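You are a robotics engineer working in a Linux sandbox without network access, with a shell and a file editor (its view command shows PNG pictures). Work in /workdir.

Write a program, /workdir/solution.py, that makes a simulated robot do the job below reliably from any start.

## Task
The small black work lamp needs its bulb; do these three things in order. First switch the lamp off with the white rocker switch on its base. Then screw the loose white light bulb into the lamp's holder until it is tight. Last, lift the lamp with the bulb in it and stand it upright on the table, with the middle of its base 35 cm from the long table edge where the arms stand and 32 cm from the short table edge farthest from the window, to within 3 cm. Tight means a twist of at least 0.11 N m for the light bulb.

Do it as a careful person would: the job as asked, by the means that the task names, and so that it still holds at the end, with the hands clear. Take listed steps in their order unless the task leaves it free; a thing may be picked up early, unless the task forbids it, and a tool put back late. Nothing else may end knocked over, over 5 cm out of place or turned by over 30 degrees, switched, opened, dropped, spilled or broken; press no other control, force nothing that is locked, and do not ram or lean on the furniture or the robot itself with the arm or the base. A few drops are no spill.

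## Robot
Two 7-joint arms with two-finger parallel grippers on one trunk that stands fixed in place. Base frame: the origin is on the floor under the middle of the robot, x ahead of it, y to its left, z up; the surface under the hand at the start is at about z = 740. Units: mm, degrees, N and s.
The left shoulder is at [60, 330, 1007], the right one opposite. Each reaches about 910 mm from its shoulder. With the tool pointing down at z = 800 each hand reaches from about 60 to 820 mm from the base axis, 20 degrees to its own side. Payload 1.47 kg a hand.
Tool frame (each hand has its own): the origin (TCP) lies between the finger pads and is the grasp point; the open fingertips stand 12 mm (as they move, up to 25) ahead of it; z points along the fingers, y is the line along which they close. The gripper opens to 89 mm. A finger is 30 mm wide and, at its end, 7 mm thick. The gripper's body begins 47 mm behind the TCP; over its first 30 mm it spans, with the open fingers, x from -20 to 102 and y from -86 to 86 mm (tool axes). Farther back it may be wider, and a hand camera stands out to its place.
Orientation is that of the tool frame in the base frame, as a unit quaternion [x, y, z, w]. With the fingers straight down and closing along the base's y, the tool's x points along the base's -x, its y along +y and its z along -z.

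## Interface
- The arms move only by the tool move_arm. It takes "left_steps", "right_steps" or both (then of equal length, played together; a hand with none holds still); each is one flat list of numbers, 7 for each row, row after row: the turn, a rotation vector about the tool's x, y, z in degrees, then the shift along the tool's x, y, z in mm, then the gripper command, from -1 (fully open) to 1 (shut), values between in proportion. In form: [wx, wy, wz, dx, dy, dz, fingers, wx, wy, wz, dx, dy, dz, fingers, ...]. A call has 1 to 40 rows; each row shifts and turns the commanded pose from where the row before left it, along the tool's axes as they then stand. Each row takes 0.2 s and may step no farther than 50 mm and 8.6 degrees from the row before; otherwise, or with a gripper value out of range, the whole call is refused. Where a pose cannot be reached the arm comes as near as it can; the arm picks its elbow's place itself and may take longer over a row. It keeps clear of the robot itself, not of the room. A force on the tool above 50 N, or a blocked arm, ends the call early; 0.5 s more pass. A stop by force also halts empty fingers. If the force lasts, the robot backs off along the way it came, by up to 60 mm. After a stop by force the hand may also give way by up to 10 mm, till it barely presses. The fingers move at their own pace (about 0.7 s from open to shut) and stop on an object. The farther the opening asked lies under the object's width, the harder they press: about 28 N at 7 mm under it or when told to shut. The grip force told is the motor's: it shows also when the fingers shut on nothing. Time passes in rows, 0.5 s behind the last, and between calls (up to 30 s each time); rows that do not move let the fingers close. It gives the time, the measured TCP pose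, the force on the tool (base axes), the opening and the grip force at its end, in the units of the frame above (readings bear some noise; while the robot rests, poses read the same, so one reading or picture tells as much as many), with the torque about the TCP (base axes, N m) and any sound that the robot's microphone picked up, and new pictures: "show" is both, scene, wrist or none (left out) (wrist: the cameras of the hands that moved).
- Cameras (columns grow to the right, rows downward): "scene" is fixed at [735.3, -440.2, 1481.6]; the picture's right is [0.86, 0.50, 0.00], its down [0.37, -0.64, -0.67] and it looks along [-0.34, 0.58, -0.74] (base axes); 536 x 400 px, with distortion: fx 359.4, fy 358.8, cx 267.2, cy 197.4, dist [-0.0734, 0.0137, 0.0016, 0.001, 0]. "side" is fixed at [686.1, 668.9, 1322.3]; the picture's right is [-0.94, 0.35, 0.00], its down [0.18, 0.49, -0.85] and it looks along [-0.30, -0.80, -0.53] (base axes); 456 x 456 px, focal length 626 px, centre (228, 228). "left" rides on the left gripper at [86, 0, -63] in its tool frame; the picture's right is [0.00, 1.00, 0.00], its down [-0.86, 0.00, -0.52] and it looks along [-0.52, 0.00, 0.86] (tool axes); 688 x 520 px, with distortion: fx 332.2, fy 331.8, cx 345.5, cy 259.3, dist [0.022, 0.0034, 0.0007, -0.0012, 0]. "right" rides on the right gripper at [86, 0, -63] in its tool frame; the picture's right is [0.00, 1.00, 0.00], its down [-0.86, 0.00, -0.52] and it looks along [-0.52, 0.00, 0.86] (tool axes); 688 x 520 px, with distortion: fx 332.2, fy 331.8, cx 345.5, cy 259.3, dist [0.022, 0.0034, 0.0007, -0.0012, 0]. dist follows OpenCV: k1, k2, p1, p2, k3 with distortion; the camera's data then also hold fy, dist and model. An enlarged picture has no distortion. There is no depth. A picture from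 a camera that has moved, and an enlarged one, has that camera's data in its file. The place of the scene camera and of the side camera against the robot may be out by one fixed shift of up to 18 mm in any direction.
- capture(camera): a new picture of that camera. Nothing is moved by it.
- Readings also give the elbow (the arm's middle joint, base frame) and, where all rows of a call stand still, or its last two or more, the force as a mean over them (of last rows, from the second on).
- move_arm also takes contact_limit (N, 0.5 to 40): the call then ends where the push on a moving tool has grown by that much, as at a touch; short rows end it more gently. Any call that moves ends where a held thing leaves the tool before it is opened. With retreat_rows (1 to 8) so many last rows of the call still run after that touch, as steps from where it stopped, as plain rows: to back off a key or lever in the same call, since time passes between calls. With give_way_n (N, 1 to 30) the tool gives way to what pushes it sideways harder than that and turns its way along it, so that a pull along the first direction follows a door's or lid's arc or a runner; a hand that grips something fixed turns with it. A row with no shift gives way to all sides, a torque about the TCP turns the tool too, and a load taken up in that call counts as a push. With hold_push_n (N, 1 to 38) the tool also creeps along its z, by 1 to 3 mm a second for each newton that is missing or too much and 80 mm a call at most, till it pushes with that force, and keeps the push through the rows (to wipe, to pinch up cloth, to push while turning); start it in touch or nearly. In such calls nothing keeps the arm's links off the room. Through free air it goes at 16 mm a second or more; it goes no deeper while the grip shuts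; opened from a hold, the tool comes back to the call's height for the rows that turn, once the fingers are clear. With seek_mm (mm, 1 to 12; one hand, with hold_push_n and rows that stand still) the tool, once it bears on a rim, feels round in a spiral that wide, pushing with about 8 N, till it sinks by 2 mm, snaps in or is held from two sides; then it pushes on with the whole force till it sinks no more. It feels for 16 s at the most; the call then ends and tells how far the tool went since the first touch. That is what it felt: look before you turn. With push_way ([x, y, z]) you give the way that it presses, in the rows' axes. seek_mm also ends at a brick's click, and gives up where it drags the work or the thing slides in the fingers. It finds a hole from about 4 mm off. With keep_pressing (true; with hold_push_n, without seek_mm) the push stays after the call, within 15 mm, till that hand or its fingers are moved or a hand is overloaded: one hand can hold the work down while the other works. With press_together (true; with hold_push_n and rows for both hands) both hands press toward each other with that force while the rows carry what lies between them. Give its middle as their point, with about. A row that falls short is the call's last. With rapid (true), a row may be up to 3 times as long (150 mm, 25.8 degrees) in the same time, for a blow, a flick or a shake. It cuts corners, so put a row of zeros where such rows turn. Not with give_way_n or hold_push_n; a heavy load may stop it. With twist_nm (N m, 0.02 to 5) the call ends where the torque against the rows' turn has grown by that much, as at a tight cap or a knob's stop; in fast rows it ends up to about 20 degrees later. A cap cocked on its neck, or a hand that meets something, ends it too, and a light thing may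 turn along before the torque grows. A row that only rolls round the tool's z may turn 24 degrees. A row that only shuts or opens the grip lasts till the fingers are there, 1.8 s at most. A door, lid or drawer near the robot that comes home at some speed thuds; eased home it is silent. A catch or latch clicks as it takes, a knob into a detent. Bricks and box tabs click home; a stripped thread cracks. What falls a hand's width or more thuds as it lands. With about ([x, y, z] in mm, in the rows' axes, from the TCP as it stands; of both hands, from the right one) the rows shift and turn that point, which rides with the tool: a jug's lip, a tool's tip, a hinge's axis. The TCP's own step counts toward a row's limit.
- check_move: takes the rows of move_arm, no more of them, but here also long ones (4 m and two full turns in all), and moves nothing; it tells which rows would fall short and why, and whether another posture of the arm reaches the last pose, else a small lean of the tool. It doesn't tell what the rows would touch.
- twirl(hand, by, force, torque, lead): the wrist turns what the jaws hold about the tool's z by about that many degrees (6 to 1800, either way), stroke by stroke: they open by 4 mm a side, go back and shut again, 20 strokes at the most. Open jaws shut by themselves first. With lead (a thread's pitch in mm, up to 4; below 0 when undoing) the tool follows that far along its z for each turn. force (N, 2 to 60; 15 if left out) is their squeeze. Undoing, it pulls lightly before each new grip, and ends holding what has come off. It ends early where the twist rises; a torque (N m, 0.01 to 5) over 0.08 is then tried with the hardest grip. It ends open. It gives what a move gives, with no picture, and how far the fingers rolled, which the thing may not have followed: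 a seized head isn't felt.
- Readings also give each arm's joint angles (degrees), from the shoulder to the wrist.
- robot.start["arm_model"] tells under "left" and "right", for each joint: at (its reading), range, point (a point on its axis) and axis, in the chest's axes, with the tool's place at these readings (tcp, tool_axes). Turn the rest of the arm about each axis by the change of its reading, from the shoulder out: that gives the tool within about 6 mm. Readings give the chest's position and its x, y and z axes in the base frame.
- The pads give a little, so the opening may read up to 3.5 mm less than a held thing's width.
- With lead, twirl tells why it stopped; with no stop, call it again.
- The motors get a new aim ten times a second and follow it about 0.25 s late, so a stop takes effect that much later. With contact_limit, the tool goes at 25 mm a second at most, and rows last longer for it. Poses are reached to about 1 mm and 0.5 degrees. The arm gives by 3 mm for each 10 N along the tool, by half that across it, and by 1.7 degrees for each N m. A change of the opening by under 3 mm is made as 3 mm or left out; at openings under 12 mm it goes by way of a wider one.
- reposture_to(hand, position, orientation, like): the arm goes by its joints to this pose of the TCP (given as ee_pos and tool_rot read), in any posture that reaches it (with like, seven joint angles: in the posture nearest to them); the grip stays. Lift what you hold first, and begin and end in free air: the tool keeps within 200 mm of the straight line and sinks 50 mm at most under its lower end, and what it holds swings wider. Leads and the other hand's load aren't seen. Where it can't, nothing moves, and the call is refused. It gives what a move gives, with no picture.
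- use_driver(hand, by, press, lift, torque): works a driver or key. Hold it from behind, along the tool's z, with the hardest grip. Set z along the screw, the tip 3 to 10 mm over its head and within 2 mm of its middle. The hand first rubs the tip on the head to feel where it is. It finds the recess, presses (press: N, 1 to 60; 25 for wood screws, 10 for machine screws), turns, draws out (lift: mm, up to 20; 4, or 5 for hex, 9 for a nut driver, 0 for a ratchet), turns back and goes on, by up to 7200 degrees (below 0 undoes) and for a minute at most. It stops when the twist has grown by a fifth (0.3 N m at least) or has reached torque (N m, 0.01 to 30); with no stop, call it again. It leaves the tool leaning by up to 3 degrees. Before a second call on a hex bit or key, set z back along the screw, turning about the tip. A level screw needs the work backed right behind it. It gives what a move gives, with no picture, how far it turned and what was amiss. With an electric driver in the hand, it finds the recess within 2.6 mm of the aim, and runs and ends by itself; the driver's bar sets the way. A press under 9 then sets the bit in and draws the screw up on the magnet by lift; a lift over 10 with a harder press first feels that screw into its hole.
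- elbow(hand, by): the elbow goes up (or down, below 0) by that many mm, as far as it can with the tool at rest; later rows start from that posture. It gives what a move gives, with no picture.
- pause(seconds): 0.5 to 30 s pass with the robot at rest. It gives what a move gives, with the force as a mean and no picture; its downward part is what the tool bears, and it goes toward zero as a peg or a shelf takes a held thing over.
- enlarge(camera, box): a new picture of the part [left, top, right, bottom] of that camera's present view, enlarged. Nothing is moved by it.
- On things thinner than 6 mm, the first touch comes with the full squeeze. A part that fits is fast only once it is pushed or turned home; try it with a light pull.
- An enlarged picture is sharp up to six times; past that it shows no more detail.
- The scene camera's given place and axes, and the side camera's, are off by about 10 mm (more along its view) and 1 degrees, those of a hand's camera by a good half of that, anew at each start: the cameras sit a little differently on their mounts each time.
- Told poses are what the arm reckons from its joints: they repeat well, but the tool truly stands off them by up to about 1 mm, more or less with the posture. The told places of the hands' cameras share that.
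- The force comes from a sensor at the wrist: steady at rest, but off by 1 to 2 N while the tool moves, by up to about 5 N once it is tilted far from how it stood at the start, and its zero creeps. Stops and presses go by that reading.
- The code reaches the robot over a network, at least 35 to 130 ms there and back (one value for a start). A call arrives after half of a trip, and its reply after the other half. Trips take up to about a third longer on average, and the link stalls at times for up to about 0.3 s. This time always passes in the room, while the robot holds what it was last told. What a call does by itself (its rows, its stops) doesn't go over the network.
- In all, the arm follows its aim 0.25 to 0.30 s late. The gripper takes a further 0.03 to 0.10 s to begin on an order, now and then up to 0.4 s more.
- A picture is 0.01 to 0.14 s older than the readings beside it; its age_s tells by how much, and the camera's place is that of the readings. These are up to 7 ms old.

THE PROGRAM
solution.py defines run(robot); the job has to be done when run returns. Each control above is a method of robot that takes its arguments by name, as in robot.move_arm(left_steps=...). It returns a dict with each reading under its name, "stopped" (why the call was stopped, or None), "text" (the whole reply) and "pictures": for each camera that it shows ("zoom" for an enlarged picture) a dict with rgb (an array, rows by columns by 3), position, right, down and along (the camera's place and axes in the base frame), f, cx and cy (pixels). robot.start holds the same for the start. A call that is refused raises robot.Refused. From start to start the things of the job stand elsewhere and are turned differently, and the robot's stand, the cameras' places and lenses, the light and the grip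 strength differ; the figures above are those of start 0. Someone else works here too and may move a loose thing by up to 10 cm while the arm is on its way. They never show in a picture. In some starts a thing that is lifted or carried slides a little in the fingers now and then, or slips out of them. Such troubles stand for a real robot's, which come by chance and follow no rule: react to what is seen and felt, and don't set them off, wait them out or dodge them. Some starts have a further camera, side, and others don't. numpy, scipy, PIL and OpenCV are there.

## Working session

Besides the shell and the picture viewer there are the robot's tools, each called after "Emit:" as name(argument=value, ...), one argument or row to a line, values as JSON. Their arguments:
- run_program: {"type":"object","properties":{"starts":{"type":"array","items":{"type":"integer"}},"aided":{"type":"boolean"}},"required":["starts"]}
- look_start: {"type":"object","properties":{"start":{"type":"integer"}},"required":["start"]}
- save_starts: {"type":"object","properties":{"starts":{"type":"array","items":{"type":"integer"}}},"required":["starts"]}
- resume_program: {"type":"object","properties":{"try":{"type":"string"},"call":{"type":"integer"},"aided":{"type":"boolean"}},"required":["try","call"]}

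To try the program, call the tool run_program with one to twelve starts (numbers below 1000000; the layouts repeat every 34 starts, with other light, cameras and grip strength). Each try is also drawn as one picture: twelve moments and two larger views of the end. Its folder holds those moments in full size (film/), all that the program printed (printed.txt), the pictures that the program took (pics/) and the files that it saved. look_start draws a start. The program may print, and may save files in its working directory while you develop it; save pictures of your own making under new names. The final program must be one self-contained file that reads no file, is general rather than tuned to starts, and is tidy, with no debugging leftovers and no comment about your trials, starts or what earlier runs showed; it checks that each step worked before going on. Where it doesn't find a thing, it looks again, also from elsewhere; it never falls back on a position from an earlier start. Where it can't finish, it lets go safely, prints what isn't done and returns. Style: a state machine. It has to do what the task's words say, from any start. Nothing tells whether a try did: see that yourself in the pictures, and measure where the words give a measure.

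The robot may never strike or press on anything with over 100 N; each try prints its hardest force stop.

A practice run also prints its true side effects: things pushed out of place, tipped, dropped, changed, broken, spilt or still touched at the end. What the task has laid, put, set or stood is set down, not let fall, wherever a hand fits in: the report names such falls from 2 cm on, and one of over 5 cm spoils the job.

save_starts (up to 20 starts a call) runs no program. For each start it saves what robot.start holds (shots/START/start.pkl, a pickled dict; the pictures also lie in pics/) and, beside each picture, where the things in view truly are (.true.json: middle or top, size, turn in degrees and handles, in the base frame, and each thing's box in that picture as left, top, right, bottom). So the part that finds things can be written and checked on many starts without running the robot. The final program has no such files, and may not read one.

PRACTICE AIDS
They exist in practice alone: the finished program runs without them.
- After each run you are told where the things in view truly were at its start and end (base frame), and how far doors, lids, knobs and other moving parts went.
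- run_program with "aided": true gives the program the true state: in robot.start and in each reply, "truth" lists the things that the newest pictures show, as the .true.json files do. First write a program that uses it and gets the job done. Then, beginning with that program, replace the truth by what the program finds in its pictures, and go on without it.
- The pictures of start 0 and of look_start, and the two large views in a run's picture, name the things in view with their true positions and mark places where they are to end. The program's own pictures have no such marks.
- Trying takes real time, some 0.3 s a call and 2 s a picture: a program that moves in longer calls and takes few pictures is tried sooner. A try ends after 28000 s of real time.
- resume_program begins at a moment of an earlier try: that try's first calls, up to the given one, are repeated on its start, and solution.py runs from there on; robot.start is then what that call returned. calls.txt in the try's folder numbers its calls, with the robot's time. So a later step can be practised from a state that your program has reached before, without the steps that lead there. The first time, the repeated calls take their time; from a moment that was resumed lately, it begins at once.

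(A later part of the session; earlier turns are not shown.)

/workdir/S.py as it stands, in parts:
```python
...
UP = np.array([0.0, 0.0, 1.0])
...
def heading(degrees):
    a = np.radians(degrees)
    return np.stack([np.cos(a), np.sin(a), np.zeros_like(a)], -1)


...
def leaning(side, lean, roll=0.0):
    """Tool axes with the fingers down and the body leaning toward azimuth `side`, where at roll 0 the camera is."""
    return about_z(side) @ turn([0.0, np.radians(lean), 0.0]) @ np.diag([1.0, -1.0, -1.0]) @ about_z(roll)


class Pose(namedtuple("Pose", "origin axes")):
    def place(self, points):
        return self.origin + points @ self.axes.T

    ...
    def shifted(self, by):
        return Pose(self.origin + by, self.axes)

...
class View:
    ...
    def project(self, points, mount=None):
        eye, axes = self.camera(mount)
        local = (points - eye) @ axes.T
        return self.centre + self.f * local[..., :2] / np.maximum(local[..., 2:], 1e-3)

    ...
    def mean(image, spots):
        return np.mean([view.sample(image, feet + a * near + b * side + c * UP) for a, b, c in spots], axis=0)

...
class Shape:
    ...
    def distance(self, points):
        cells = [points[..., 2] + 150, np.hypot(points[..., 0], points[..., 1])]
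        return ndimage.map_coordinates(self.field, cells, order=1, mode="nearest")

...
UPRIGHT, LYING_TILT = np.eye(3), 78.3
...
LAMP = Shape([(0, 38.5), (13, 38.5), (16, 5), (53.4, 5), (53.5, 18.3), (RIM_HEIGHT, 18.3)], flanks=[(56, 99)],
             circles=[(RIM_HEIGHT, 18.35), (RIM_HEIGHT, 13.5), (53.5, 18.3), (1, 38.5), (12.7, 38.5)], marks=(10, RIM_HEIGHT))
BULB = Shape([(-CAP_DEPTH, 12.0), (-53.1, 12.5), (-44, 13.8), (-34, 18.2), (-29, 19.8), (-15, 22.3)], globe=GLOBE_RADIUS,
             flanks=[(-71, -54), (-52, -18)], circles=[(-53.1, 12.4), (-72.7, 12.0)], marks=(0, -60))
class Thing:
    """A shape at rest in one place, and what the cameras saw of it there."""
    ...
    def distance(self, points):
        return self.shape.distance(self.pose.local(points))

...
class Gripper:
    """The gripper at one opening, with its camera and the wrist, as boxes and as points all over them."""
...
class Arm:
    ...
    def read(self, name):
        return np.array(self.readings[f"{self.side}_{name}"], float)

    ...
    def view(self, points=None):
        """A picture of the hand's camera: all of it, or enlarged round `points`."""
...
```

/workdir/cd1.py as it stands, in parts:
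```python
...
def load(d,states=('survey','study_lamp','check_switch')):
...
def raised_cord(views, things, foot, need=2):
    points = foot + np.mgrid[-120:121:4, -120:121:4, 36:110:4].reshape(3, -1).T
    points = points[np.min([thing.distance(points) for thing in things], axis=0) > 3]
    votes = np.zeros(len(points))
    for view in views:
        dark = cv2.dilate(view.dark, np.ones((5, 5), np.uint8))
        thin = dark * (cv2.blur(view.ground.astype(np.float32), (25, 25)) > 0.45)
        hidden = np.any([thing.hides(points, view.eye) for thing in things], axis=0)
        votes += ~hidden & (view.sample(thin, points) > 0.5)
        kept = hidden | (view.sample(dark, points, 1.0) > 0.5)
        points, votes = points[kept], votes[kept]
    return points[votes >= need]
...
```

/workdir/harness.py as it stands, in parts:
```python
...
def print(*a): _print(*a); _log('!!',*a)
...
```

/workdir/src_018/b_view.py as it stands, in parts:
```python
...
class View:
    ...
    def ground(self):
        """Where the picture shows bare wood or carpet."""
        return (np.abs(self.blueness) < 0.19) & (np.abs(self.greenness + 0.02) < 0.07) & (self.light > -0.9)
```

View /workdir/v/a.png

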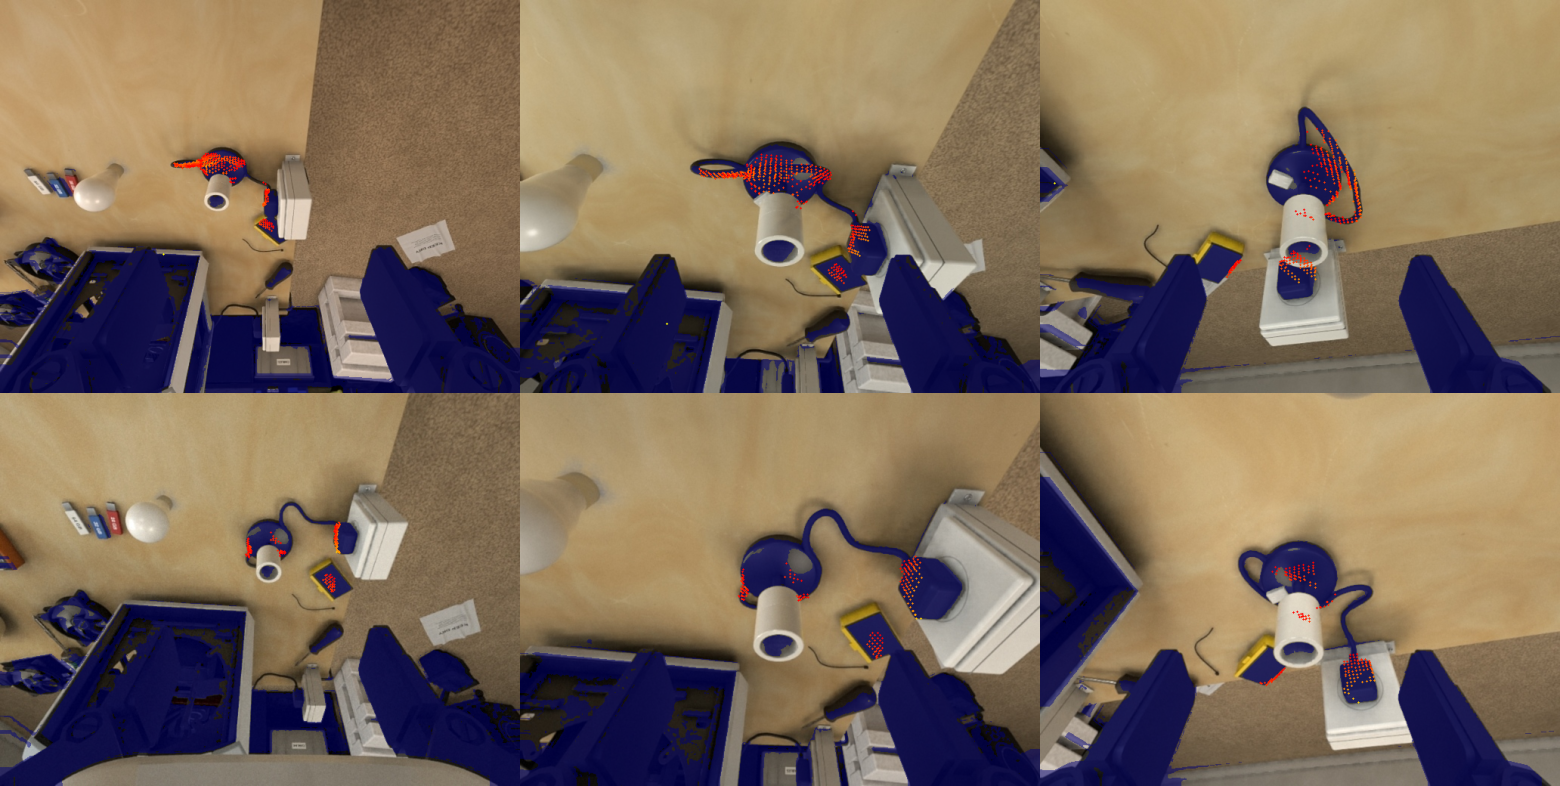

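```bash
cd /workdir && python - <<'E'
s=open('cd1.py').read()
s=s.replace("""        thin = dark * (cv2.blur(view.ground.astype(np.float32), (25, 25)) > 0.45)
""","""        thin = dark * (cv2.blur(view.ground.astype(np.float32), (25, 25)) > 0.45)
        cv2.fillConvexPoly(thin, cv2.convexHull(view.project(foot + np.r_[tuple(43 * heading(np.arange(0, 360, 20.0)) + z * UP for z in (0, 18))]).astype(np.int32)), 0)
""")
open('cd1.py','w').write(s)
E
python cd1.py 'runs/029*' 'runs/028_start102[013]*' 2>&1 | tail -26; python - <<'E'
from cd1 import *
d='runs/029_start294788'; V,foot=load(d); th=[Thing(LAMP,Pose(foot,UPRIGHT))]; c=raised_cord(V,th,foot,3)-foot
c=c[np.hypot(*c[:,:2].T)<85]
for y in range(-84,84,8):
    k=c[(c[:,1]>=y-.1)&(c[:,1]<y+7)]
    if len(k): print(y,len(k),k.mean(0).round(),k.min(0),k.max(0))
E
ls runs/017_start8; grep -n "option\|lift\|carry" runs/017_start8/log.txt | tail -12 | cut -c1-120
```

```text
028_start10200 L0 [60, 29, 8] near [3, 3, 3] top [56, 56, 56] 0.9s
028_start10202 L2 [66, 44, 2] near [2, 0, 0] top [52, 0, 0] 1.1s
028_start10218 L18 [118, 66, 12] near [3, 3, 1] top [52, 52, 52] 0.7s
028_start10219 L19 [0, 0, 0] near [0, 0, 0] top [0, 0, 0] 0.8s
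028_start10230 L30 [181, 74, 15] near [36, 10, 1] top [88, 88, 72] 0.7s
028_start10231 L31 [63, 36, 0] near [0, 0, 0] top [0, 0, 0] 1.1s
028_start10232 L32 [23, 2, 1] near [1, 0, 0] top [96, 0, 0] 1.3s
029_start294788 L8 [357, 269, 173] near [181, 158, 107] top [80, 80, 76] 0.9s
029_start409648 L16 [12, 2, 2] near [2, 0, 0] top [48, 0, 0] 0.9s
029_start704178 L4 [5, 4, 0] near [2, 1, 0] top [68, 68, 0] 0.7s
029_start779449 L33 [70, 55, 6] near [0, 0, 0] top [0, 0, 0] 0.7s
029_start834506 L10 [81, 63, 0] near [54, 52, 0] top [72, 72, 0] 1.1s
029_start836618 L14 [25, 6, 3] near [16, 3, 2] top [64, 60, 56] 0.9s
029_start896125 L21 [1, 0, 0] near [0, 0, 0] top [0, 0, 0] 1.0s
029_start947723 L7 [84, 64, 1] near [25, 23, 0] top [72, 72, 0] 1.0s
-68 11 [-32. -65.  51.] [-40. -68.  36.] [-20. -64.  60.]
-60 10 [-37. -58.  59.] [-44. -60.  52.] [-28. -56.  68.]
-52 26 [-33. -50.  54.] [-44. -52.  36.] [-20. -48.  72.]
-44 25 [-36. -42.  57.] [-48. -44.  36.] [-20. -40.  76.]
-36 14 [-41. -35.  63.] [-48. -36.  48.] [-32. -32.  76.]
-28 6 [-46. -28.  66.] [-48. -28.  60.] [-44. -28.  72.]
-20 8 [-48. -16.  65.] [-48. -20.  52.] [-48. -16.  76.]
-12 18 [-48. -10.  63.] [-48. -12.  48.] [-44.  -8.  80.]
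-4 14 [-48.  -2.  60.] [-48.  -4.  48.] [-48.   0.  72.]
4 11 [-45.   6.  59.] [-48.   4.  48.] [-24.   8.  68.]
12 11 [-42.  14.  55.] [-48.  12.  48.] [-20.  16.  60.]
20 17 [-38.  22.  51.] [-48.  20.  40.] [-20.  24.  60.]
28 22 [-32.  30.  44.] [-44.  28.  36.] [-20.  32.  52.]
36 14 [-29.  37.  39.] [-36.  36.  36.] [-20.  40.  44.]
68 8 [32. 72. 62.] [12. 72. 36.] [44. 72. 76.]
76 42 [20. 77. 54.] [ 8. 76. 36.] [36. 80. 76.]
calls.txt
film
film.png
fits.pkl
heights.npy
log.txt
pics
pics.pkl
printed.txt
solution.py
12:  option right lean8 side180 cam180 None gaps [241 150 321] cpu3
19:  option right lean9 side185 cam185 None gaps [76 77 160] cpu5
25:  option right lean9 side255 cam255 None gaps [124 77 160] cpu7
31:  option left lean9 side185 cam185 None gaps [75 77 160] cpu9
35:  option left lean9 side255 cam255 None gaps [120 77 160] cpu11
41:  option left lean20 side240 cam302 None gaps [88 6 15] cpu14
49:  option left lean9 side255 cam255 None gaps [126 77 160] cpu16
57:  option right lean20 side240 cam240 [240] gaps [63 10 56] cpu18
72:  option right lean21 side239 cam240 [240] gaps [75 34 135] cpu20
101:  option left lean20 side280 cam280 [20 280 120] gaps [51 10 138] cpu24
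264:  option right lean65 side250 cam250 None gaps [31 5 6] cpu33
281:!! carry: stopped in row 37 (right hand): the force on the tool changed by as much as was 
```

```bash
cd /workdir && cat > hoop.py <<'E'
from S import *
pl=np.array([(-13,-38,7),(-17,-55,10),(-24,-67,30),(-33,-65,50),(-39,-55,62),(-44,-40,68),(-48,-20,69),(-48,0,64),(-42,16,55),(-33,30,44),(-22,42,30),(-8,52,10)],float)
cord=np.concatenate([np.linspace(a,b,6) for a,b in zip(pl,pl[1:])])
bulb=Thing(BULB,Pose(153.5*UP,UPRIGHT)); lamp=Thing(LAMP,Pose(0*UP,UPRIGHT))
from scipy.spatial import cKDTree as K
def dense(w):
    g=Gripper(w); p=g.points; return p
for op in (72,56):
  G=dense(op); G2=dense(36)
  for lean,h,off in [(65,78,0),(55,78,0),(60,80,4),(55,80,5),(50,80,8),(45,80,10),(55,85,6),(50,85,10),(60,86,4)]:
    out=[]
    for side in (150,180,210,250):
        take=Pose(h*UP+off*heading(side),leaning(side,lean)); way=[take.shifted(-d*take.axes[:,2]) for d in range(0,90,4)]
        P=np.concatenate([p.place(G) for p in way]+[take.place(G2)])
        out.append(round(K(P).query(cord)[0].min()-3.3))
    print(op,(lean,h,off),'cord',out,'bulb %.0f'%bulb.distance(P).min(),'final %.0f'%bulb.distance(take.place(G)).min(),'low %.0f'%P[:,2].min())
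E
python hoop.py
```

```text
72 (65, 78, 0) cord [2, 5, 3, 2] bulb 6 final 12 low 6
72 (55, 78, 0) cord [6, 13, 12, 1] bulb 4 final 4 low 25
72 (60, 80, 4) cord [4, 12, 10, 2] bulb 6 final 11 low 17
72 (55, 80, 5) cord [5, 14, 14, 0] bulb 6 final 8 low 27
72 (50, 80, 8) cord [4, 14, 13, -1] bulb 6 final 7 low 37
72 (45, 80, 10) cord [3, 14, 10, -1] bulb 4 final 4 low 47
72 (55, 85, 6) cord [8, 18, 19, 3] bulb 6 final 8 low 32
72 (50, 85, 10) cord [6, 17, 16, 1] bulb 6 final 8 low 42
72 (60, 86, 4) cord [9, 17, 16, 7] bulb 6 final 10 low 23
56 (65, 78, 0) cord [3, 5, 3, 4] bulb 6 final 12 low 6
56 (55, 78, 0) cord [7, 13, 12, 6] bulb 4 final 4 low 25
56 (60, 80, 4) cord [6, 12, 10, 7] bulb 6 final 11 low 17
56 (55, 80, 5) cord [8, 14, 14, 7] bulb 6 final 8 low 27
56 (50, 80, 8) cord [8, 14, 14, 5] bulb 6 final 7 low 37
56 (45, 80, 10) cord [7, 15, 12, 4] bulb 4 final 4 low 47
56 (55, 85, 6) cord [11, 18, 19, 9] bulb 6 final 8 low 32
56 (50, 85, 10) cord [10, 17, 16, 8] bulb 6 final 8 low 42
56 (60, 86, 4) cord [12, 17, 16, 11] bulb 6 final 10 low 23
```

```bash
cd /workdir && wc -l src/* && cat src/a_base.py src/g_arm.py
```

```text
  111 src/a_base.py
   68 src/b_view.py
   45 src/c_find.py
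  254 src/d_fit.py
   85 src/e_rocker.py
   79 src/f_room.py
  210 src/g_arm.py
  155 src/h_plan.py
  139 src/i_sight.py
  101 src/j_options.py
  337 src/k_job.py
 1584 total
"""Switches the work lamp off, screws its bulb in and stands the lamp at a measured place on the table.

Both hand cameras look at the lamp and the bulb; models of the two are fitted to the pictures, which also
calibrates the cameras. Every motion is first played through on a model of the arm and of the room.
The job itself is the state machine in `Job`. Units are mm, degrees, N and N m, in the base frame.
"""
import itertools
from collections import Counter, deque, namedtuple

import cv2
import numpy as np
from scipy import ndimage
from scipy.optimize import least_squares
from scipy.spatial.transform import Rotation

UP = np.array([0.0, 0.0, 1.0])
TABLE_Z = 740.0
FROM_LONG_EDGE, FROM_SHORT_EDGE = 350.0, 320.0


class Trouble(Exception):
    """A step did not go as planned."""


# ---------------------------------------------------------------- geometry

def unit(v):
    return v / np.maximum(np.linalg.norm(v, axis=-1, keepdims=True), 1e-12)


def turn(vector):
    """Rotation matrix of a rotation vector in radians."""
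    return cv2.Rodrigues(np.asarray(vector, float))[0]


def turn_vector(matrix):
    return cv2.Rodrigues(np.ascontiguousarray(matrix))[0].ravel()


def about_z(degrees):
    return turn([0.0, 0.0, np.radians(degrees)])


def heading(degrees):
    a = np.radians(degrees)
    return np.stack([np.cos(a), np.sin(a), np.zeros_like(a)], -1)


def azimuth(v):
    return np.degrees(np.arctan2(v[..., 1], v[..., 0]))


def wrap(degrees):
    return (degrees + 180.0) % 360.0 - 180.0


def ramp(x, low, high):
    return np.clip((x - low) / (high - low), 0.0, 1.0)


def soften(r):
    """Residuals whose squares give outliers little weight."""
    return np.sign(r) * np.sqrt(np.log1p(r * r))


def on_table(xy, height=0.0):
    return np.array([xy[0], xy[1], TABLE_Z + height])


def leaning(side, lean, roll=0.0):
    """Tool axes with the fingers down and the body leaning toward azimuth `side`, where at roll 0 the camera is."""
    return about_z(side) @ turn([0.0, np.radians(lean), 0.0]) @ np.diag([1.0, -1.0, -1.0]) @ about_z(roll)


class Pose(namedtuple("Pose", "origin axes")):
    def place(self, points):
        return self.origin + points @ self.axes.T

    def local(self, points):
        return (points - self.origin) @ self.axes

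    def relative(self, other):
        """The pose `other` in this frame."""
        return Pose(self.local(other.origin), self.axes.T @ other.axes)

    def absolute(self, other):
        """The pose that is `other` in this frame."""
        return Pose(self.place(other.origin), self.axes @ other.axes)

    def shifted(self, by):
        return Pose(self.origin + by, self.axes)

    def turned(self, degrees, centre):
        """This pose turned about the vertical through `centre`."""
        rotation = about_z(degrees)
        return Pose(centre + rotation @ (self.origin - centre), rotation @ self.axes)

    def gap(self, other):
        angle = np.linalg.norm(turn_vector(self.axes.T @ other.axes))
        return np.linalg.norm(other.origin - self.origin), np.degrees(angle)


def path(poses, step, angle):
    """The poses after the first, with more between them so that none is over `step` and `angle` from the last."""
    out = []
    for a, b in zip(poses, poses[1:]):
        count = int(np.ceil(max(*np.divide(a.gap(b), (step, angle)), 0.01)))
        twist = turn_vector(a.axes.T @ b.axes)
        for share in np.arange(1, count + 1) / count:
            out.append(Pose(a.origin + share * (b.origin - a.origin), a.axes @ turn(share * twist)))
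    return out


# ---------------------------------------------------------------- the arms

OPEN, AJAR, SHUT = 89.0, 72.0, 0.0
CAMERA_PLACE = np.array([86.0, 0.0, -63.0])
CAMERA_AXES = unit(np.array([[0.0, 1.0, 0.0], [-0.855, 0.0, -0.518], [-0.518, 0.0, 0.855]]))
CAMERA_DIP = 58.8


class Gripper:
    """The gripper at one opening, with its camera and the wrist, as boxes and as points all over them."""

    def __init__(self, width):
        self.reach = tip = np.interp(width, [35, 54, 71, 89], [24.5, 22.0, 18.5, 12.0])
        pad = width / 2
        finger = [(-15, 15, pad, pad + 6.5, tip - 40, tip, 10), (-8, 8, pad + 6, pad + 13, tip - 50, tip - 8, 10),
                  (-14, 14, pad + 6, pad + 27, -46, -20, 14)]
        body = [(-14, 14, 30, 50 + 0.41 * width, -68, -33, 14), (-25, 25, 0, 50, -80, -46, 13),
                (-35, 35, 0, 50, -150, -80, 25), (-55, -32, 0, 15, -118, -78, 20), (70, 108, 0, 15, -100, -62, 13),
                (37, 80, 0, 13, -125, -90, 22), (-35, 35, 0, 35, -290, -150, 35)]
        half = np.concatenate([list(itertools.product(*(np.linspace(a, b, int(np.ceil((b - a) / box[6])) + 1)
                                                        for a, b in zip(box[0:6:2], box[1:6:2])))) for box in finger + body])
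        self.points = np.unique(np.r_[half, half * [1, -1, 1]], axis=0)
        self.lows, self.highs = np.array(finger)[:, 0:6:2] - 1, np.array(finger)[:, 1:6:2] + 1

    def hides(self, points, eye):
        ray = points[:, None] + np.linspace(0, 1, 100)[:, None] * (eye - points)[:, None]
        ray[..., 1] = np.abs(ray[..., 1])
        return np.all((ray[..., None, :] > self.lows) & (ray[..., None, :] < self.highs), axis=-1).any((1, 2))


class Arm:
    """One arm: its readings, its motions, and a model of its joints that tells where a motion will take them."""

    def __init__(self, robot, readings, side):
        self.robot, self.readings, self.side = robot, readings, side
        self.opening, self.heard = OPEN, ""
        self.load = np.zeros((0, 3))
        self.mount = np.zeros(6)
        model = readings["arm_model"][side]
        chest = Pose(np.array(readings["chest position"]), np.array(readings["chest axes"]).T)
        self.rest, self.limits = np.radians(model["at"]), np.radians(model["range"]).T
        self.pivots, self.hinges = chest.place(np.array(model["point"])), unit(np.array(model["axis"]) @ chest.axes.T)
        self.rest_pose = Pose(chest.place(np.array(model["tcp"])), self.pose.axes)
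        self.shoulder = self.pivots[0]

    def read(self, name):
        return np.array(self.readings[f"{self.side}_{name}"], float)

    @property
    def pose(self):
        return Pose(self.read("ee_pos"), Rotation.from_quat(self.read("tool_rot")).as_matrix())

    @property
    def joints(self):
        return np.radians(self.read("joint angles"))

    @property
    def hand(self):
        return Thing(Gripper(self.read("width")), self.pose)

    def forward(self, joints):
        """The tool's pose, and a point and the axis of each joint."""
        rotation, shift = np.eye(3), np.zeros(3)
        pivots, hinges = np.empty((7, 3)), np.empty((7, 3))
        for k in range(7):
            pivots[k], hinges[k] = rotation @ self.pivots[k] + shift, rotation @ self.hinges[k]
            rotation = rotation @ turn(self.hinges[k] * (joints[k] - self.rest[k]))
            shift = pivots[k] - rotation @ self.pivots[k]
        return Pose(rotation @ self.rest_pose.origin + shift, rotation @ self.rest_pose.axes), pivots, hinges

    def forearm(self, joints):
        """Points inside the forearm and the wrist's housing, which is wide along the sixth joint's axis."""
        _, pivots, hinges = self.forward(joints)
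        back = hinges[4] * np.sign(hinges[4] @ (pivots[3] - pivots[4]))
        return np.array([pivots[4] + along * back + aside * hinges[5] for along in range(0, 300, 60) for aside in (-45, 45)])

    def solve(self, joints, goal, swivel=None):
        """The least change of `joints` that reaches the nearby pose `goal`; `swivel` draws the third joint that way."""
        for _ in range(2 if swivel is None else 4):
            pose, pivots, hinges = self.forward(joints)
            jacobian = np.vstack([np.cross(hinges, pose.origin - pivots).T / 300, hinges.T])
            error = np.r_[(goal.origin - pose.origin) / 300, turn_vector(goal.axes @ pose.axes.T)]
            drift = np.zeros(7)
            if swivel is not None:
                drift[2] = np.clip(np.radians(swivel) - joints[2], -0.15, 0.15)
            step = np.linalg.solve(jacobian @ jacobian.T + 1e-4 * np.eye(6), error - jacobian @ drift)
            joints = joints + drift + jacobian.T @ step
        return joints

    def follow(self, joints, poses):
        """The postures that the arm goes through along `poses`, or None where it can't do so with ease."""
        postures = []
        for pose in poses:
            before, joints = joints, self.solve(joints, pose)
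            room = np.minimum(joints - self.limits[0], self.limits[1] - joints)
            room_before = np.minimum(before - self.limits[0], self.limits[1] - before)
            cramped = (room < np.radians(4)) & (room < room_before)
            if cramped.any() or np.abs(joints - before).max() > np.radians(22) or joints[3] < np.radians(40):
                return None
            postures.append(joints)
        return postures

    def postures(self, goal):
        """Elbow-up postures that reach `goal`."""
        for swivel in (0, -30, 30):
            joints = self.rest
            for pose in path([self.rest_pose, goal], 40, 12) + [goal]:
                joints = self.solve(joints, pose, swivel)
            joints = self.solve(joints, goal)
            joints[::2] = np.radians(wrap(np.degrees(joints[::2])))
            if max(self.forward(joints)[0].gap(goal)) < 1:
                yield joints

    def call(self, control, **arguments):
        try:
            reply = getattr(self.robot, control)(**arguments)
        except self.robot.Refused as refusal:
            raise Trouble(f"{control} was refused ({refusal})") from refusal
        self.readings.update({name: value for name, value in reply.items() if name.startswith(("left_", "right_"))})
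        self.heard = str(reply.get("heard"))
        return reply

    def rows(self, poses, step=40.0, angle=8.0):
        poses = [self.pose] + path([self.pose, *poses], step, angle)
        fingers = 1 - 2 * self.opening / OPEN
        return [[*np.degrees(turn_vector(a.axes.T @ b.axes)), *a.local(b.origin), fingers] for a, b in zip(poses, poses[1:])]

    def move(self, poses, step=40.0, angle=8.0, **stops):
        """Goes through `poses` in straight lines; gives the reason if the motion was stopped."""
        rows = self.rows(poses, step, angle)
        for k in range(0, len(rows), 40):
            steps = {f"{self.side}_steps": np.ravel(rows[k:k + 40]).tolist()}
            stopped = self.call("move_arm", **steps, **stops)["stopped"]
            if stopped:
                return stopped
        return None

    def go(self, poses, step=40.0, angle=8.0, **stops):
        """A motion through free air, which has to arrive."""
        stopped = self.move(poses, step, angle, **stops)
        distance, angle = self.pose.gap(poses[-1])
        if stopped or distance > 12 or angle > 5:
            raise Trouble(f"the {self.side} hand did not get there ({stopped or 'out of reach'})")

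    def creep(self, poses):
        """A slow motion close to things, which ends at a touch."""
        self.go(poses, 5, 5, contact_limit=12)

    def settle(self, goal):
        for _ in range(2):
            distance, angle = self.pose.gap(goal)
            if distance > 1.0 or angle > 0.8:
                self.go([goal], 10, 4)

    def grip(self, opening):
        self.opening = opening
        self.move([self.pose])
        return float(self.read("width"))

    def reposture(self, pose, joints):
        self.call("reposture_to", hand=self.side, position=pose.origin.tolist(), like=np.degrees(joints).tolist(),
                  orientation=Rotation.from_matrix(pose.axes).as_quat().tolist())
        if self.pose.gap(pose)[0] > 12:
            raise Trouble(f"the {self.side} arm did not change its posture")

    def go_home(self):
        """Takes an easy posture with the fingers down, in front of the shoulder."""
        home = Pose(on_table(self.shoulder + 340 * heading(10 * np.sign(self.shoulder[1])), 330), leaning(180, 0))
        self.reposture(home, next(self.postures(home), self.rest))

    def change_posture(self, pose, joints):
        try:
            self.reposture(pose, joints)
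        except Trouble:
            self.go_home()
            self.reposture(pose, joints)

    def force_at_rest(self):
        self.call("pause", seconds=0.5)
        return self.read("force")

    def press_down(self, most, drag):
        """Presses in short, slow pushes until something clicks or the force is `most`, and tells whether it clicked.

        The hand is steered so that it also pulls sideways, by `drag` for each newton. It ends where it began.
        """
        unloaded, felt, pushes = self.force_at_rest(), np.zeros(3), []
        while len(pushes) < 20 and felt[2] < most and "click" not in self.heard:
            pushes.append(np.clip(0.2 * (felt + felt[2] * drag), -1.5, 1.5) * [1, 1, 0] - 2 * UP)
            if self.move([self.pose.shifted(pushes[-1])], 0.7):
                break
            felt = self.read("force") - unloaded
        clicked = "click" in self.heard
        self.move([self.pose.shifted(-sum(pushes))], 8)
        return clicked

    def view(self, points=None):
        """A picture of the hand's camera: all of it, or enlarged round `points`."""
        if points is None:
            return View(self.call("capture", camera=self.side)["pictures"][self.side], self.mount, self.hand)
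        picture = self.readings["pictures"][self.side]
        local = (self.pose.local(points) - CAMERA_PLACE) @ CAMERA_AXES.T - self.mount[:3]
        uv = picture["f"] * local[:, :2] / np.maximum(local[:, 2:], 1.0) + [picture["cx"], picture["cy"]]
        size = np.array(picture["rgb"].shape[1::-1])
        extent = size * min(1.0, np.max((np.ptp(uv, axis=0) + 50) / size))
        corner = np.clip((uv.min(0) + uv.max(0) - extent) / 2, 0, size - extent)
        box = np.r_[corner, corner + extent].astype(int).tolist()
        return View(self.call("enlarge", camera=self.side, box=box)["pictures"]["zoom"], self.mount, self.hand)
```

```bash
cd /workdir && cat src/h_plan.py src/j_options.py
```

```text
# ---------------------------------------------------------------- planning

Option = namedtuple("Option", "arm poses detail", defaults=[None])


class Planner:
    """Picks among ways of doing a step and brings a hand there, clear of the room and of the things in `things`."""

    def __init__(self, arms):
        self.arms = arms
        self.room = Room([arm.shoulder for arm in arms])
        self.things = {}
        self.working = set(arms)

    def gaps(self, poses, points):
        """For each pose, how near these points of the tool come to the room, to the things and to the table."""
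        found = []
        for k in range(0, len(poses), 100):
            placed = np.array([pose.place(points) for pose in poses[k:k + 100]])
            near = [thing.distance(placed).min(1) for thing in self.things.values()] + [np.full(len(placed), 150.0)]
            found.append([self.room.distance(placed).min(1), np.min(near, axis=0), placed[..., 2].min(1) - TABLE_Z])
        return np.hstack(found)

    def clear(self, poses, points, margins):
        return all(gap.min() >= margin for gap, margin in zip(self.gaps(poses, points), margins))

    def fits(self, option, points, margins):
        """Whether there is space for an option; beyond its second pose the things count no more, as they are moved."""
        return (self.clear(path(option.poses[:1] + option.poses[:2], 20, 15), points, margins)
                and self.clear(path(option.poses[:1] + option.poses, 20, 15), points, (margins[0], 0, margins[2])))

    def arm_clear(self, arm, postures):
        core = np.array([arm.forearm(joints) for joints in postures[::-2]])
        return np.min([self.room.distance(core), core[..., 2] - TABLE_Z, *(t.distance(core) for t in self.things.values())]) > 60

    def passage(self, arm, joints, poses, points):
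        """The postures along a way through free air, or None if it is not clear or not in reach."""
        steps = path(poses, 20, 8)
        ends = self.gaps([poses[0], poses[-1]], points)
        margins = [min(wanted, gap.min() - 2) for wanted, gap in zip((25, 20, 20), ends)]
        postures = self.clear(steps, points, margins) and arm.follow(joints, steps)
        return postures if postures and self.arm_clear(arm, postures) else None

    @staticmethod
    def raised(pose):
        return pose.shifted(max(TABLE_Z + 250 - pose.origin[2], 0) * UP)

    @staticmethod
    def drawn_in(arm, pose):
        out = (pose.origin - arm.shoulder) * [1, 1, 0]
        return Pose(on_table(arm.shoulder + 420 * unit(out), 310), pose.axes)

    def ways_out(self, arm, pose):
        """Ways from `pose` to the free air in front of the shoulder."""
        back, inward = pose.shifted(-70 * pose.axes[:, 2]), self.drawn_in(arm, pose)
        aside = [pose.shifted(along * pose.axes[:, 0] + 20 * UP) for along in (70, -70)]
        return [[self.raised(pose), inward], [back, self.raised(back), inward], [inward], [pose.shifted(60 * UP), inward],
                *([first, inward] for first in (back, *aside))]

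    def way_out(self, arm, joints, pose, points):
        """The first of the ways out that is clear and in reach, and the posture at its end."""
        for way in self.ways_out(arm, pose):
            postures = self.passage(arm, joints, [pose, *way], points)
            if postures:
                return way, postures[-1]
        return None, None

    def can_work(self, option, joints):
        """Whether the arm can go through the option's poses from this posture, and get away afterward."""
        arm, last = option.arm, option.poses[-1]
        postures = arm.follow(joints, path(option.poses[:1] + option.poses, 20, 8))
        return bool(postures) and self.arm_clear(arm, postures) and any(
            arm.follow(postures[-1], path([last, *way], 20, 8)) for way in self.ways_out(arm, last)[:2])

    def direct_way(self, option, points):
        arm, goal = option.arm, option.poses[0]
        start = arm.pose
        for way in ([goal], [self.raised(start), self.raised(goal), goal]):
            postures = self.passage(arm, arm.joints, [start, *way], points)
            if postures and self.can_work(option, postures[-1]) and self.way_out(arm, postures[-1], goal, points)[0]:
                return way
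        return None

    def fresh_way(self, option, points):
        """A posture in free air and the way on from it, planned backward from the work."""
        arm, goal = option.arm, option.poses[0]
        for joints in arm.postures(goal):
            if self.can_work(option, joints):
                way, posture = self.way_out(arm, joints, goal, points)
                if way:
                    return posture, way[::-1] + [goal]
        return None, None

    def withdraw(self, arm, points, step=40.0):
        """Takes a hand to the free air; where no way there is surely clear, it creeps along the roomiest one."""
        def promise(way):
            steps = path([arm.pose, *way], 20, 8)
            return bool(arm.follow(arm.joints, steps)), np.minimum(self.gaps(steps, points).min(0), 15).mean()

        clear, _ = self.way_out(arm, arm.joints, arm.pose, points)
        if clear:
            arm.go(clear, step)
        else:
            arm.creep(max(self.ways_out(arm, arm.pose), key=promise))

    def park(self, arm):
        if arm in self.working:
            points = np.r_[arm.hand.shape.points, arm.load]
            self.withdraw(arm, points)
            swing = np.sign(arm.shoulder[1]) * 15 - azimuth(arm.pose.origin - arm.shoulder)
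            way = [arm.pose.turned(share * swing, arm.shoulder) for share in np.linspace(0, 1, 5)]
            if self.passage(arm, arm.joints, way, points):
                arm.go(way)
            else:
                arm.go_home()
            self.working.remove(arm)

    def travel(self, arm, way, points, step):
        """Goes along `way`, and creeps at its end where that is low enough to meet a thing that was moved."""
        top = max((thing.hull[:, 2].max() for thing in self.things.values()), default=TABLE_Z)
        steps = path([arm.pose, *way], step, 8)
        low = len(list(itertools.takewhile(lambda pose: pose.place(points)[:, 2].min() < top + 10, steps[::-1])))
        if low < len(steps):
            arm.go(steps[:len(steps) - low], 1.1 * step, 8.5)
        if low:
            arm.creep(steps[-low:])

    def plans(self, options, gripper, margins):
        """The options that can be carried out, each with the posture to take first, if any, and the way to it."""
        clear = (option for option in options if self.fits(option, gripper, margins))
        first = list(itertools.islice(clear, 8))
        direct = ((o, None, self.direct_way(o, np.r_[gripper, o.arm.load])) for o in first)
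        fresh = ((o, *self.fresh_way(o, np.r_[gripper, o.arm.load])) for o in itertools.chain(first, clear))
        return ((option, joints, way) for option, joints, way in itertools.chain(direct, fresh) if way)

    def approach(self, options, opening, margins=(10, 4, 6), alone=True, step=40.0):
        """Brings a hand to the first pose of the first option that it can carry out, and gives that option."""
        gripper = Gripper(opening).points
        for option, joints, way in itertools.islice(self.plans(options, gripper, margins), 6):
            arm, points = option.arm, np.r_[gripper, option.arm.load]
            for other in self.arms:
                if alone and other is not arm:
                    self.park(other)
            self.working.add(arm)
            if joints is not None:
                self.withdraw(arm, points, step)
                arm.change_posture(way.pop(0), joints)
            if not len(arm.load):
                arm.opening = opening
            self.travel(arm, way, points, step)
            if len(option.poses) == 1 or self.can_work(option, arm.joints):
                return option
        raise Trouble("no clear way was found")


# ---------------------------------------------------------------- ways of doing the steps

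SIDES = 240, 210, 270, 180, 150, 120, 90
HOVER_HEIGHT = RIM_HEIGHT + CAP_DEPTH + 6
LAMP_LIFT = 43.0
Stroke = namedtuple("Stroke", "lean side span")


def press_options(planner, arms, foot, yaw):
    """Tool poses in which the lowest edge of the shut fingertips holds the rocker's outer end down, best first."""
    spot, ahead, beside = Pose(foot, about_z(yaw)).place(on_rocker([(6, 0), (7, 0), (6, 1)], ROCKER_OFF))
    normal = np.cross(ahead - spot, beside - spot)
    gripper = Gripper(SHUT)
    tip = np.array([(x, y, gripper.reach) for x in (-15, 15) for y in (-6.5, 6.5)])
    backs = tip * [0.55, 2, 1] - 8 * UP
    poses, costs = [], []
    for side, lean, roll in itertools.product(range(0, 360, 10), (20, 30, 40, 50), range(-180, 180, 15)):
        axes = leaning(side, lean, roll)
        heights = tip @ axes.T @ normal
        weights = np.exp(heights.min() - heights)
        proud = (backs @ axes.T @ normal).min() - heights.min()
        if proud > -0.5:
            poses.append(Pose(spot - axes @ (weights @ tip / weights.sum()), axes))
            costs.append(lean / 60 - 0.3 * np.cos(np.radians(side - 180)) - 0.2 * min(weights.sum(), 2) - 0.3 * min(proud, 2.5))
    body = gripper.points[gripper.points[:, 2] < 5]
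    room, things, _ = np.minimum(*(planner.gaps([pose.shifted(up * UP) for pose in poses], body) for up in (0, 15)))
    merit = np.minimum(room, 45) / 25 + np.minimum(things, 13) / 5 - costs
    return [Option(arm, [poses[k].shifted(45 * UP - 65 * poses[k].axes[:, 2]), poses[k]])
            for k in np.argsort(-merit) if things[k] >= 5 for arm in arms]


def holding(held, globe, side):
    """The tool pose that has the bulb, `held` in the tool frame, upright at `globe`, the camera at azimuth `side`."""
    down = -held.axes[:, 2]
    outward = unit(CAMERA_PLACE - (CAMERA_PLACE @ down) * down)
    axes = about_z(side) @ np.array([outward, np.cross(-down, outward), -down])
    return Pose(globe - axes @ held.origin, axes)


def insertion(held, foot, side):
    return [holding(held, foot + height * UP, side) for height in (HOVER_HEIGHT + 20, INSERTED)]


def lying_grasps(planner, bulb):
    """Holds across a lying bulb's globe with the camera toward its cap; the roomiest and most endwise come first."""
    side = azimuth(bulb.axes[:, 2])
    grasps = [Pose(bulb.origin + 8 * UP, about_z(side + skew) @ turn([np.radians(cant), 0.0, 0.0]) @ leaning(0, lean, 180))
              for skew, cant, lean in itertools.product(range(-36, 37, 12), (0, 10, -10), (45, 35, 25, 15, 0))]
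    room = planner.gaps(grasps, Gripper(AJAR).points)[0]
    merit = np.minimum(room, 20) / 15 + [(bulb.axes[:, 2] @ grasp.axes) @ (0, 0, -1) for grasp in grasps]
    return [grasps[k] for k in np.argsort(-merit)]


def pick_options(planner, arms, bulb, foot):
    """Holds on the globe with which the cap can be lowered into the lamp at `foot`."""
    standing = bulb.axes[2, 2] > 0.9
    grasps = [Pose(bulb.origin, leaning(side, lean)) for lean in (20, 30) for side in SIDES]
    for grasp, arm in itertools.product(grasps if standing else lying_grasps(planner, bulb), arms):
        poses = [grasp.shifted(-80 * grasp.axes[:, 2]), grasp, Pose(on_table(bulb.origin, HOVER_HEIGHT + 20), grasp.axes)]
        onward = insertion(grasp.relative(bulb), foot, azimuth(grasp.axes[:, 0])) if standing else []
        yield Option(arm, poses + onward)


def swing(stroke, globe):
    return [Pose(globe, leaning(stroke.side - turned, stroke.lean)) for turned in (0, stroke.span)]


def stroke_options(planner, arms, globe):
    """Swings of a leaning hand about the lamp's axis that are clear of the room, best first."""
    sides, found = np.arange(60, 301, 10), []
    for lean in (20, 30):
        room = planner.gaps([Pose(globe, leaning(side, lean)) for side in sides], Gripper(AJAR).points)[0]
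        for (rank, arm), span, k in itertools.product(enumerate(arms), (140, 110, 80, 60), range(len(sides))):
            if k >= span // 10:
                merit = min(room[k - span // 10:k + 1].min(), 40) / 20 + span / 100 - lean / 50
                found.append((merit - abs(sides[k] - span / 2 - 220) / 300 - rank / 2, arm, Stroke(lean, sides[k], span)))
    for _, arm, stroke in sorted(found, key=lambda entry: -entry[0]):
        yield Option(arm, swing(stroke, globe), stroke)


def stepped_back(pose):
    return pose.shifted(-80 * unit(pose.axes[:, 2] * [1, 1, 0]))


def carry_options(arms, foot, goal, winding):
    """Ways to carry the lamp by its holder while turning it by `winding`, which unwinds the cord from its base.

    Where one hold can't turn it far enough, the lamp goes only as far as the cord that is still wound allows.
    """
    most = max(abs(winding) - 25, 0)
    for amount in np.linspace(most, min(most, 40), 1 + int(most // 30)):
        degrees = np.sign(winding) * amount
        shortfall = max(abs(winding - degrees) - 60, 0) / max(np.linalg.norm(goal - foot), 1)
        shift = (goal - foot) * max(1 - shortfall, 0)
        for middle, lean, arm in itertools.product((180, 190, 170, 200, 160, 215, 145, 230, 130, 250, 110), (55, 65), arms):
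            take = Pose(foot + HOLDER_GRIP_HEIGHT * UP, leaning(middle - degrees / 2, lean))
            way = [take.turned(t * degrees, foot).shifted(t * t * shift + LAMP_LIFT * UP) for t in np.linspace(0, 1, 7)]
            put = way[-1].shifted(-LAMP_LIFT * UP)
            yield Option(arm, [stepped_back(take), take, *way, put, stepped_back(put)])
```

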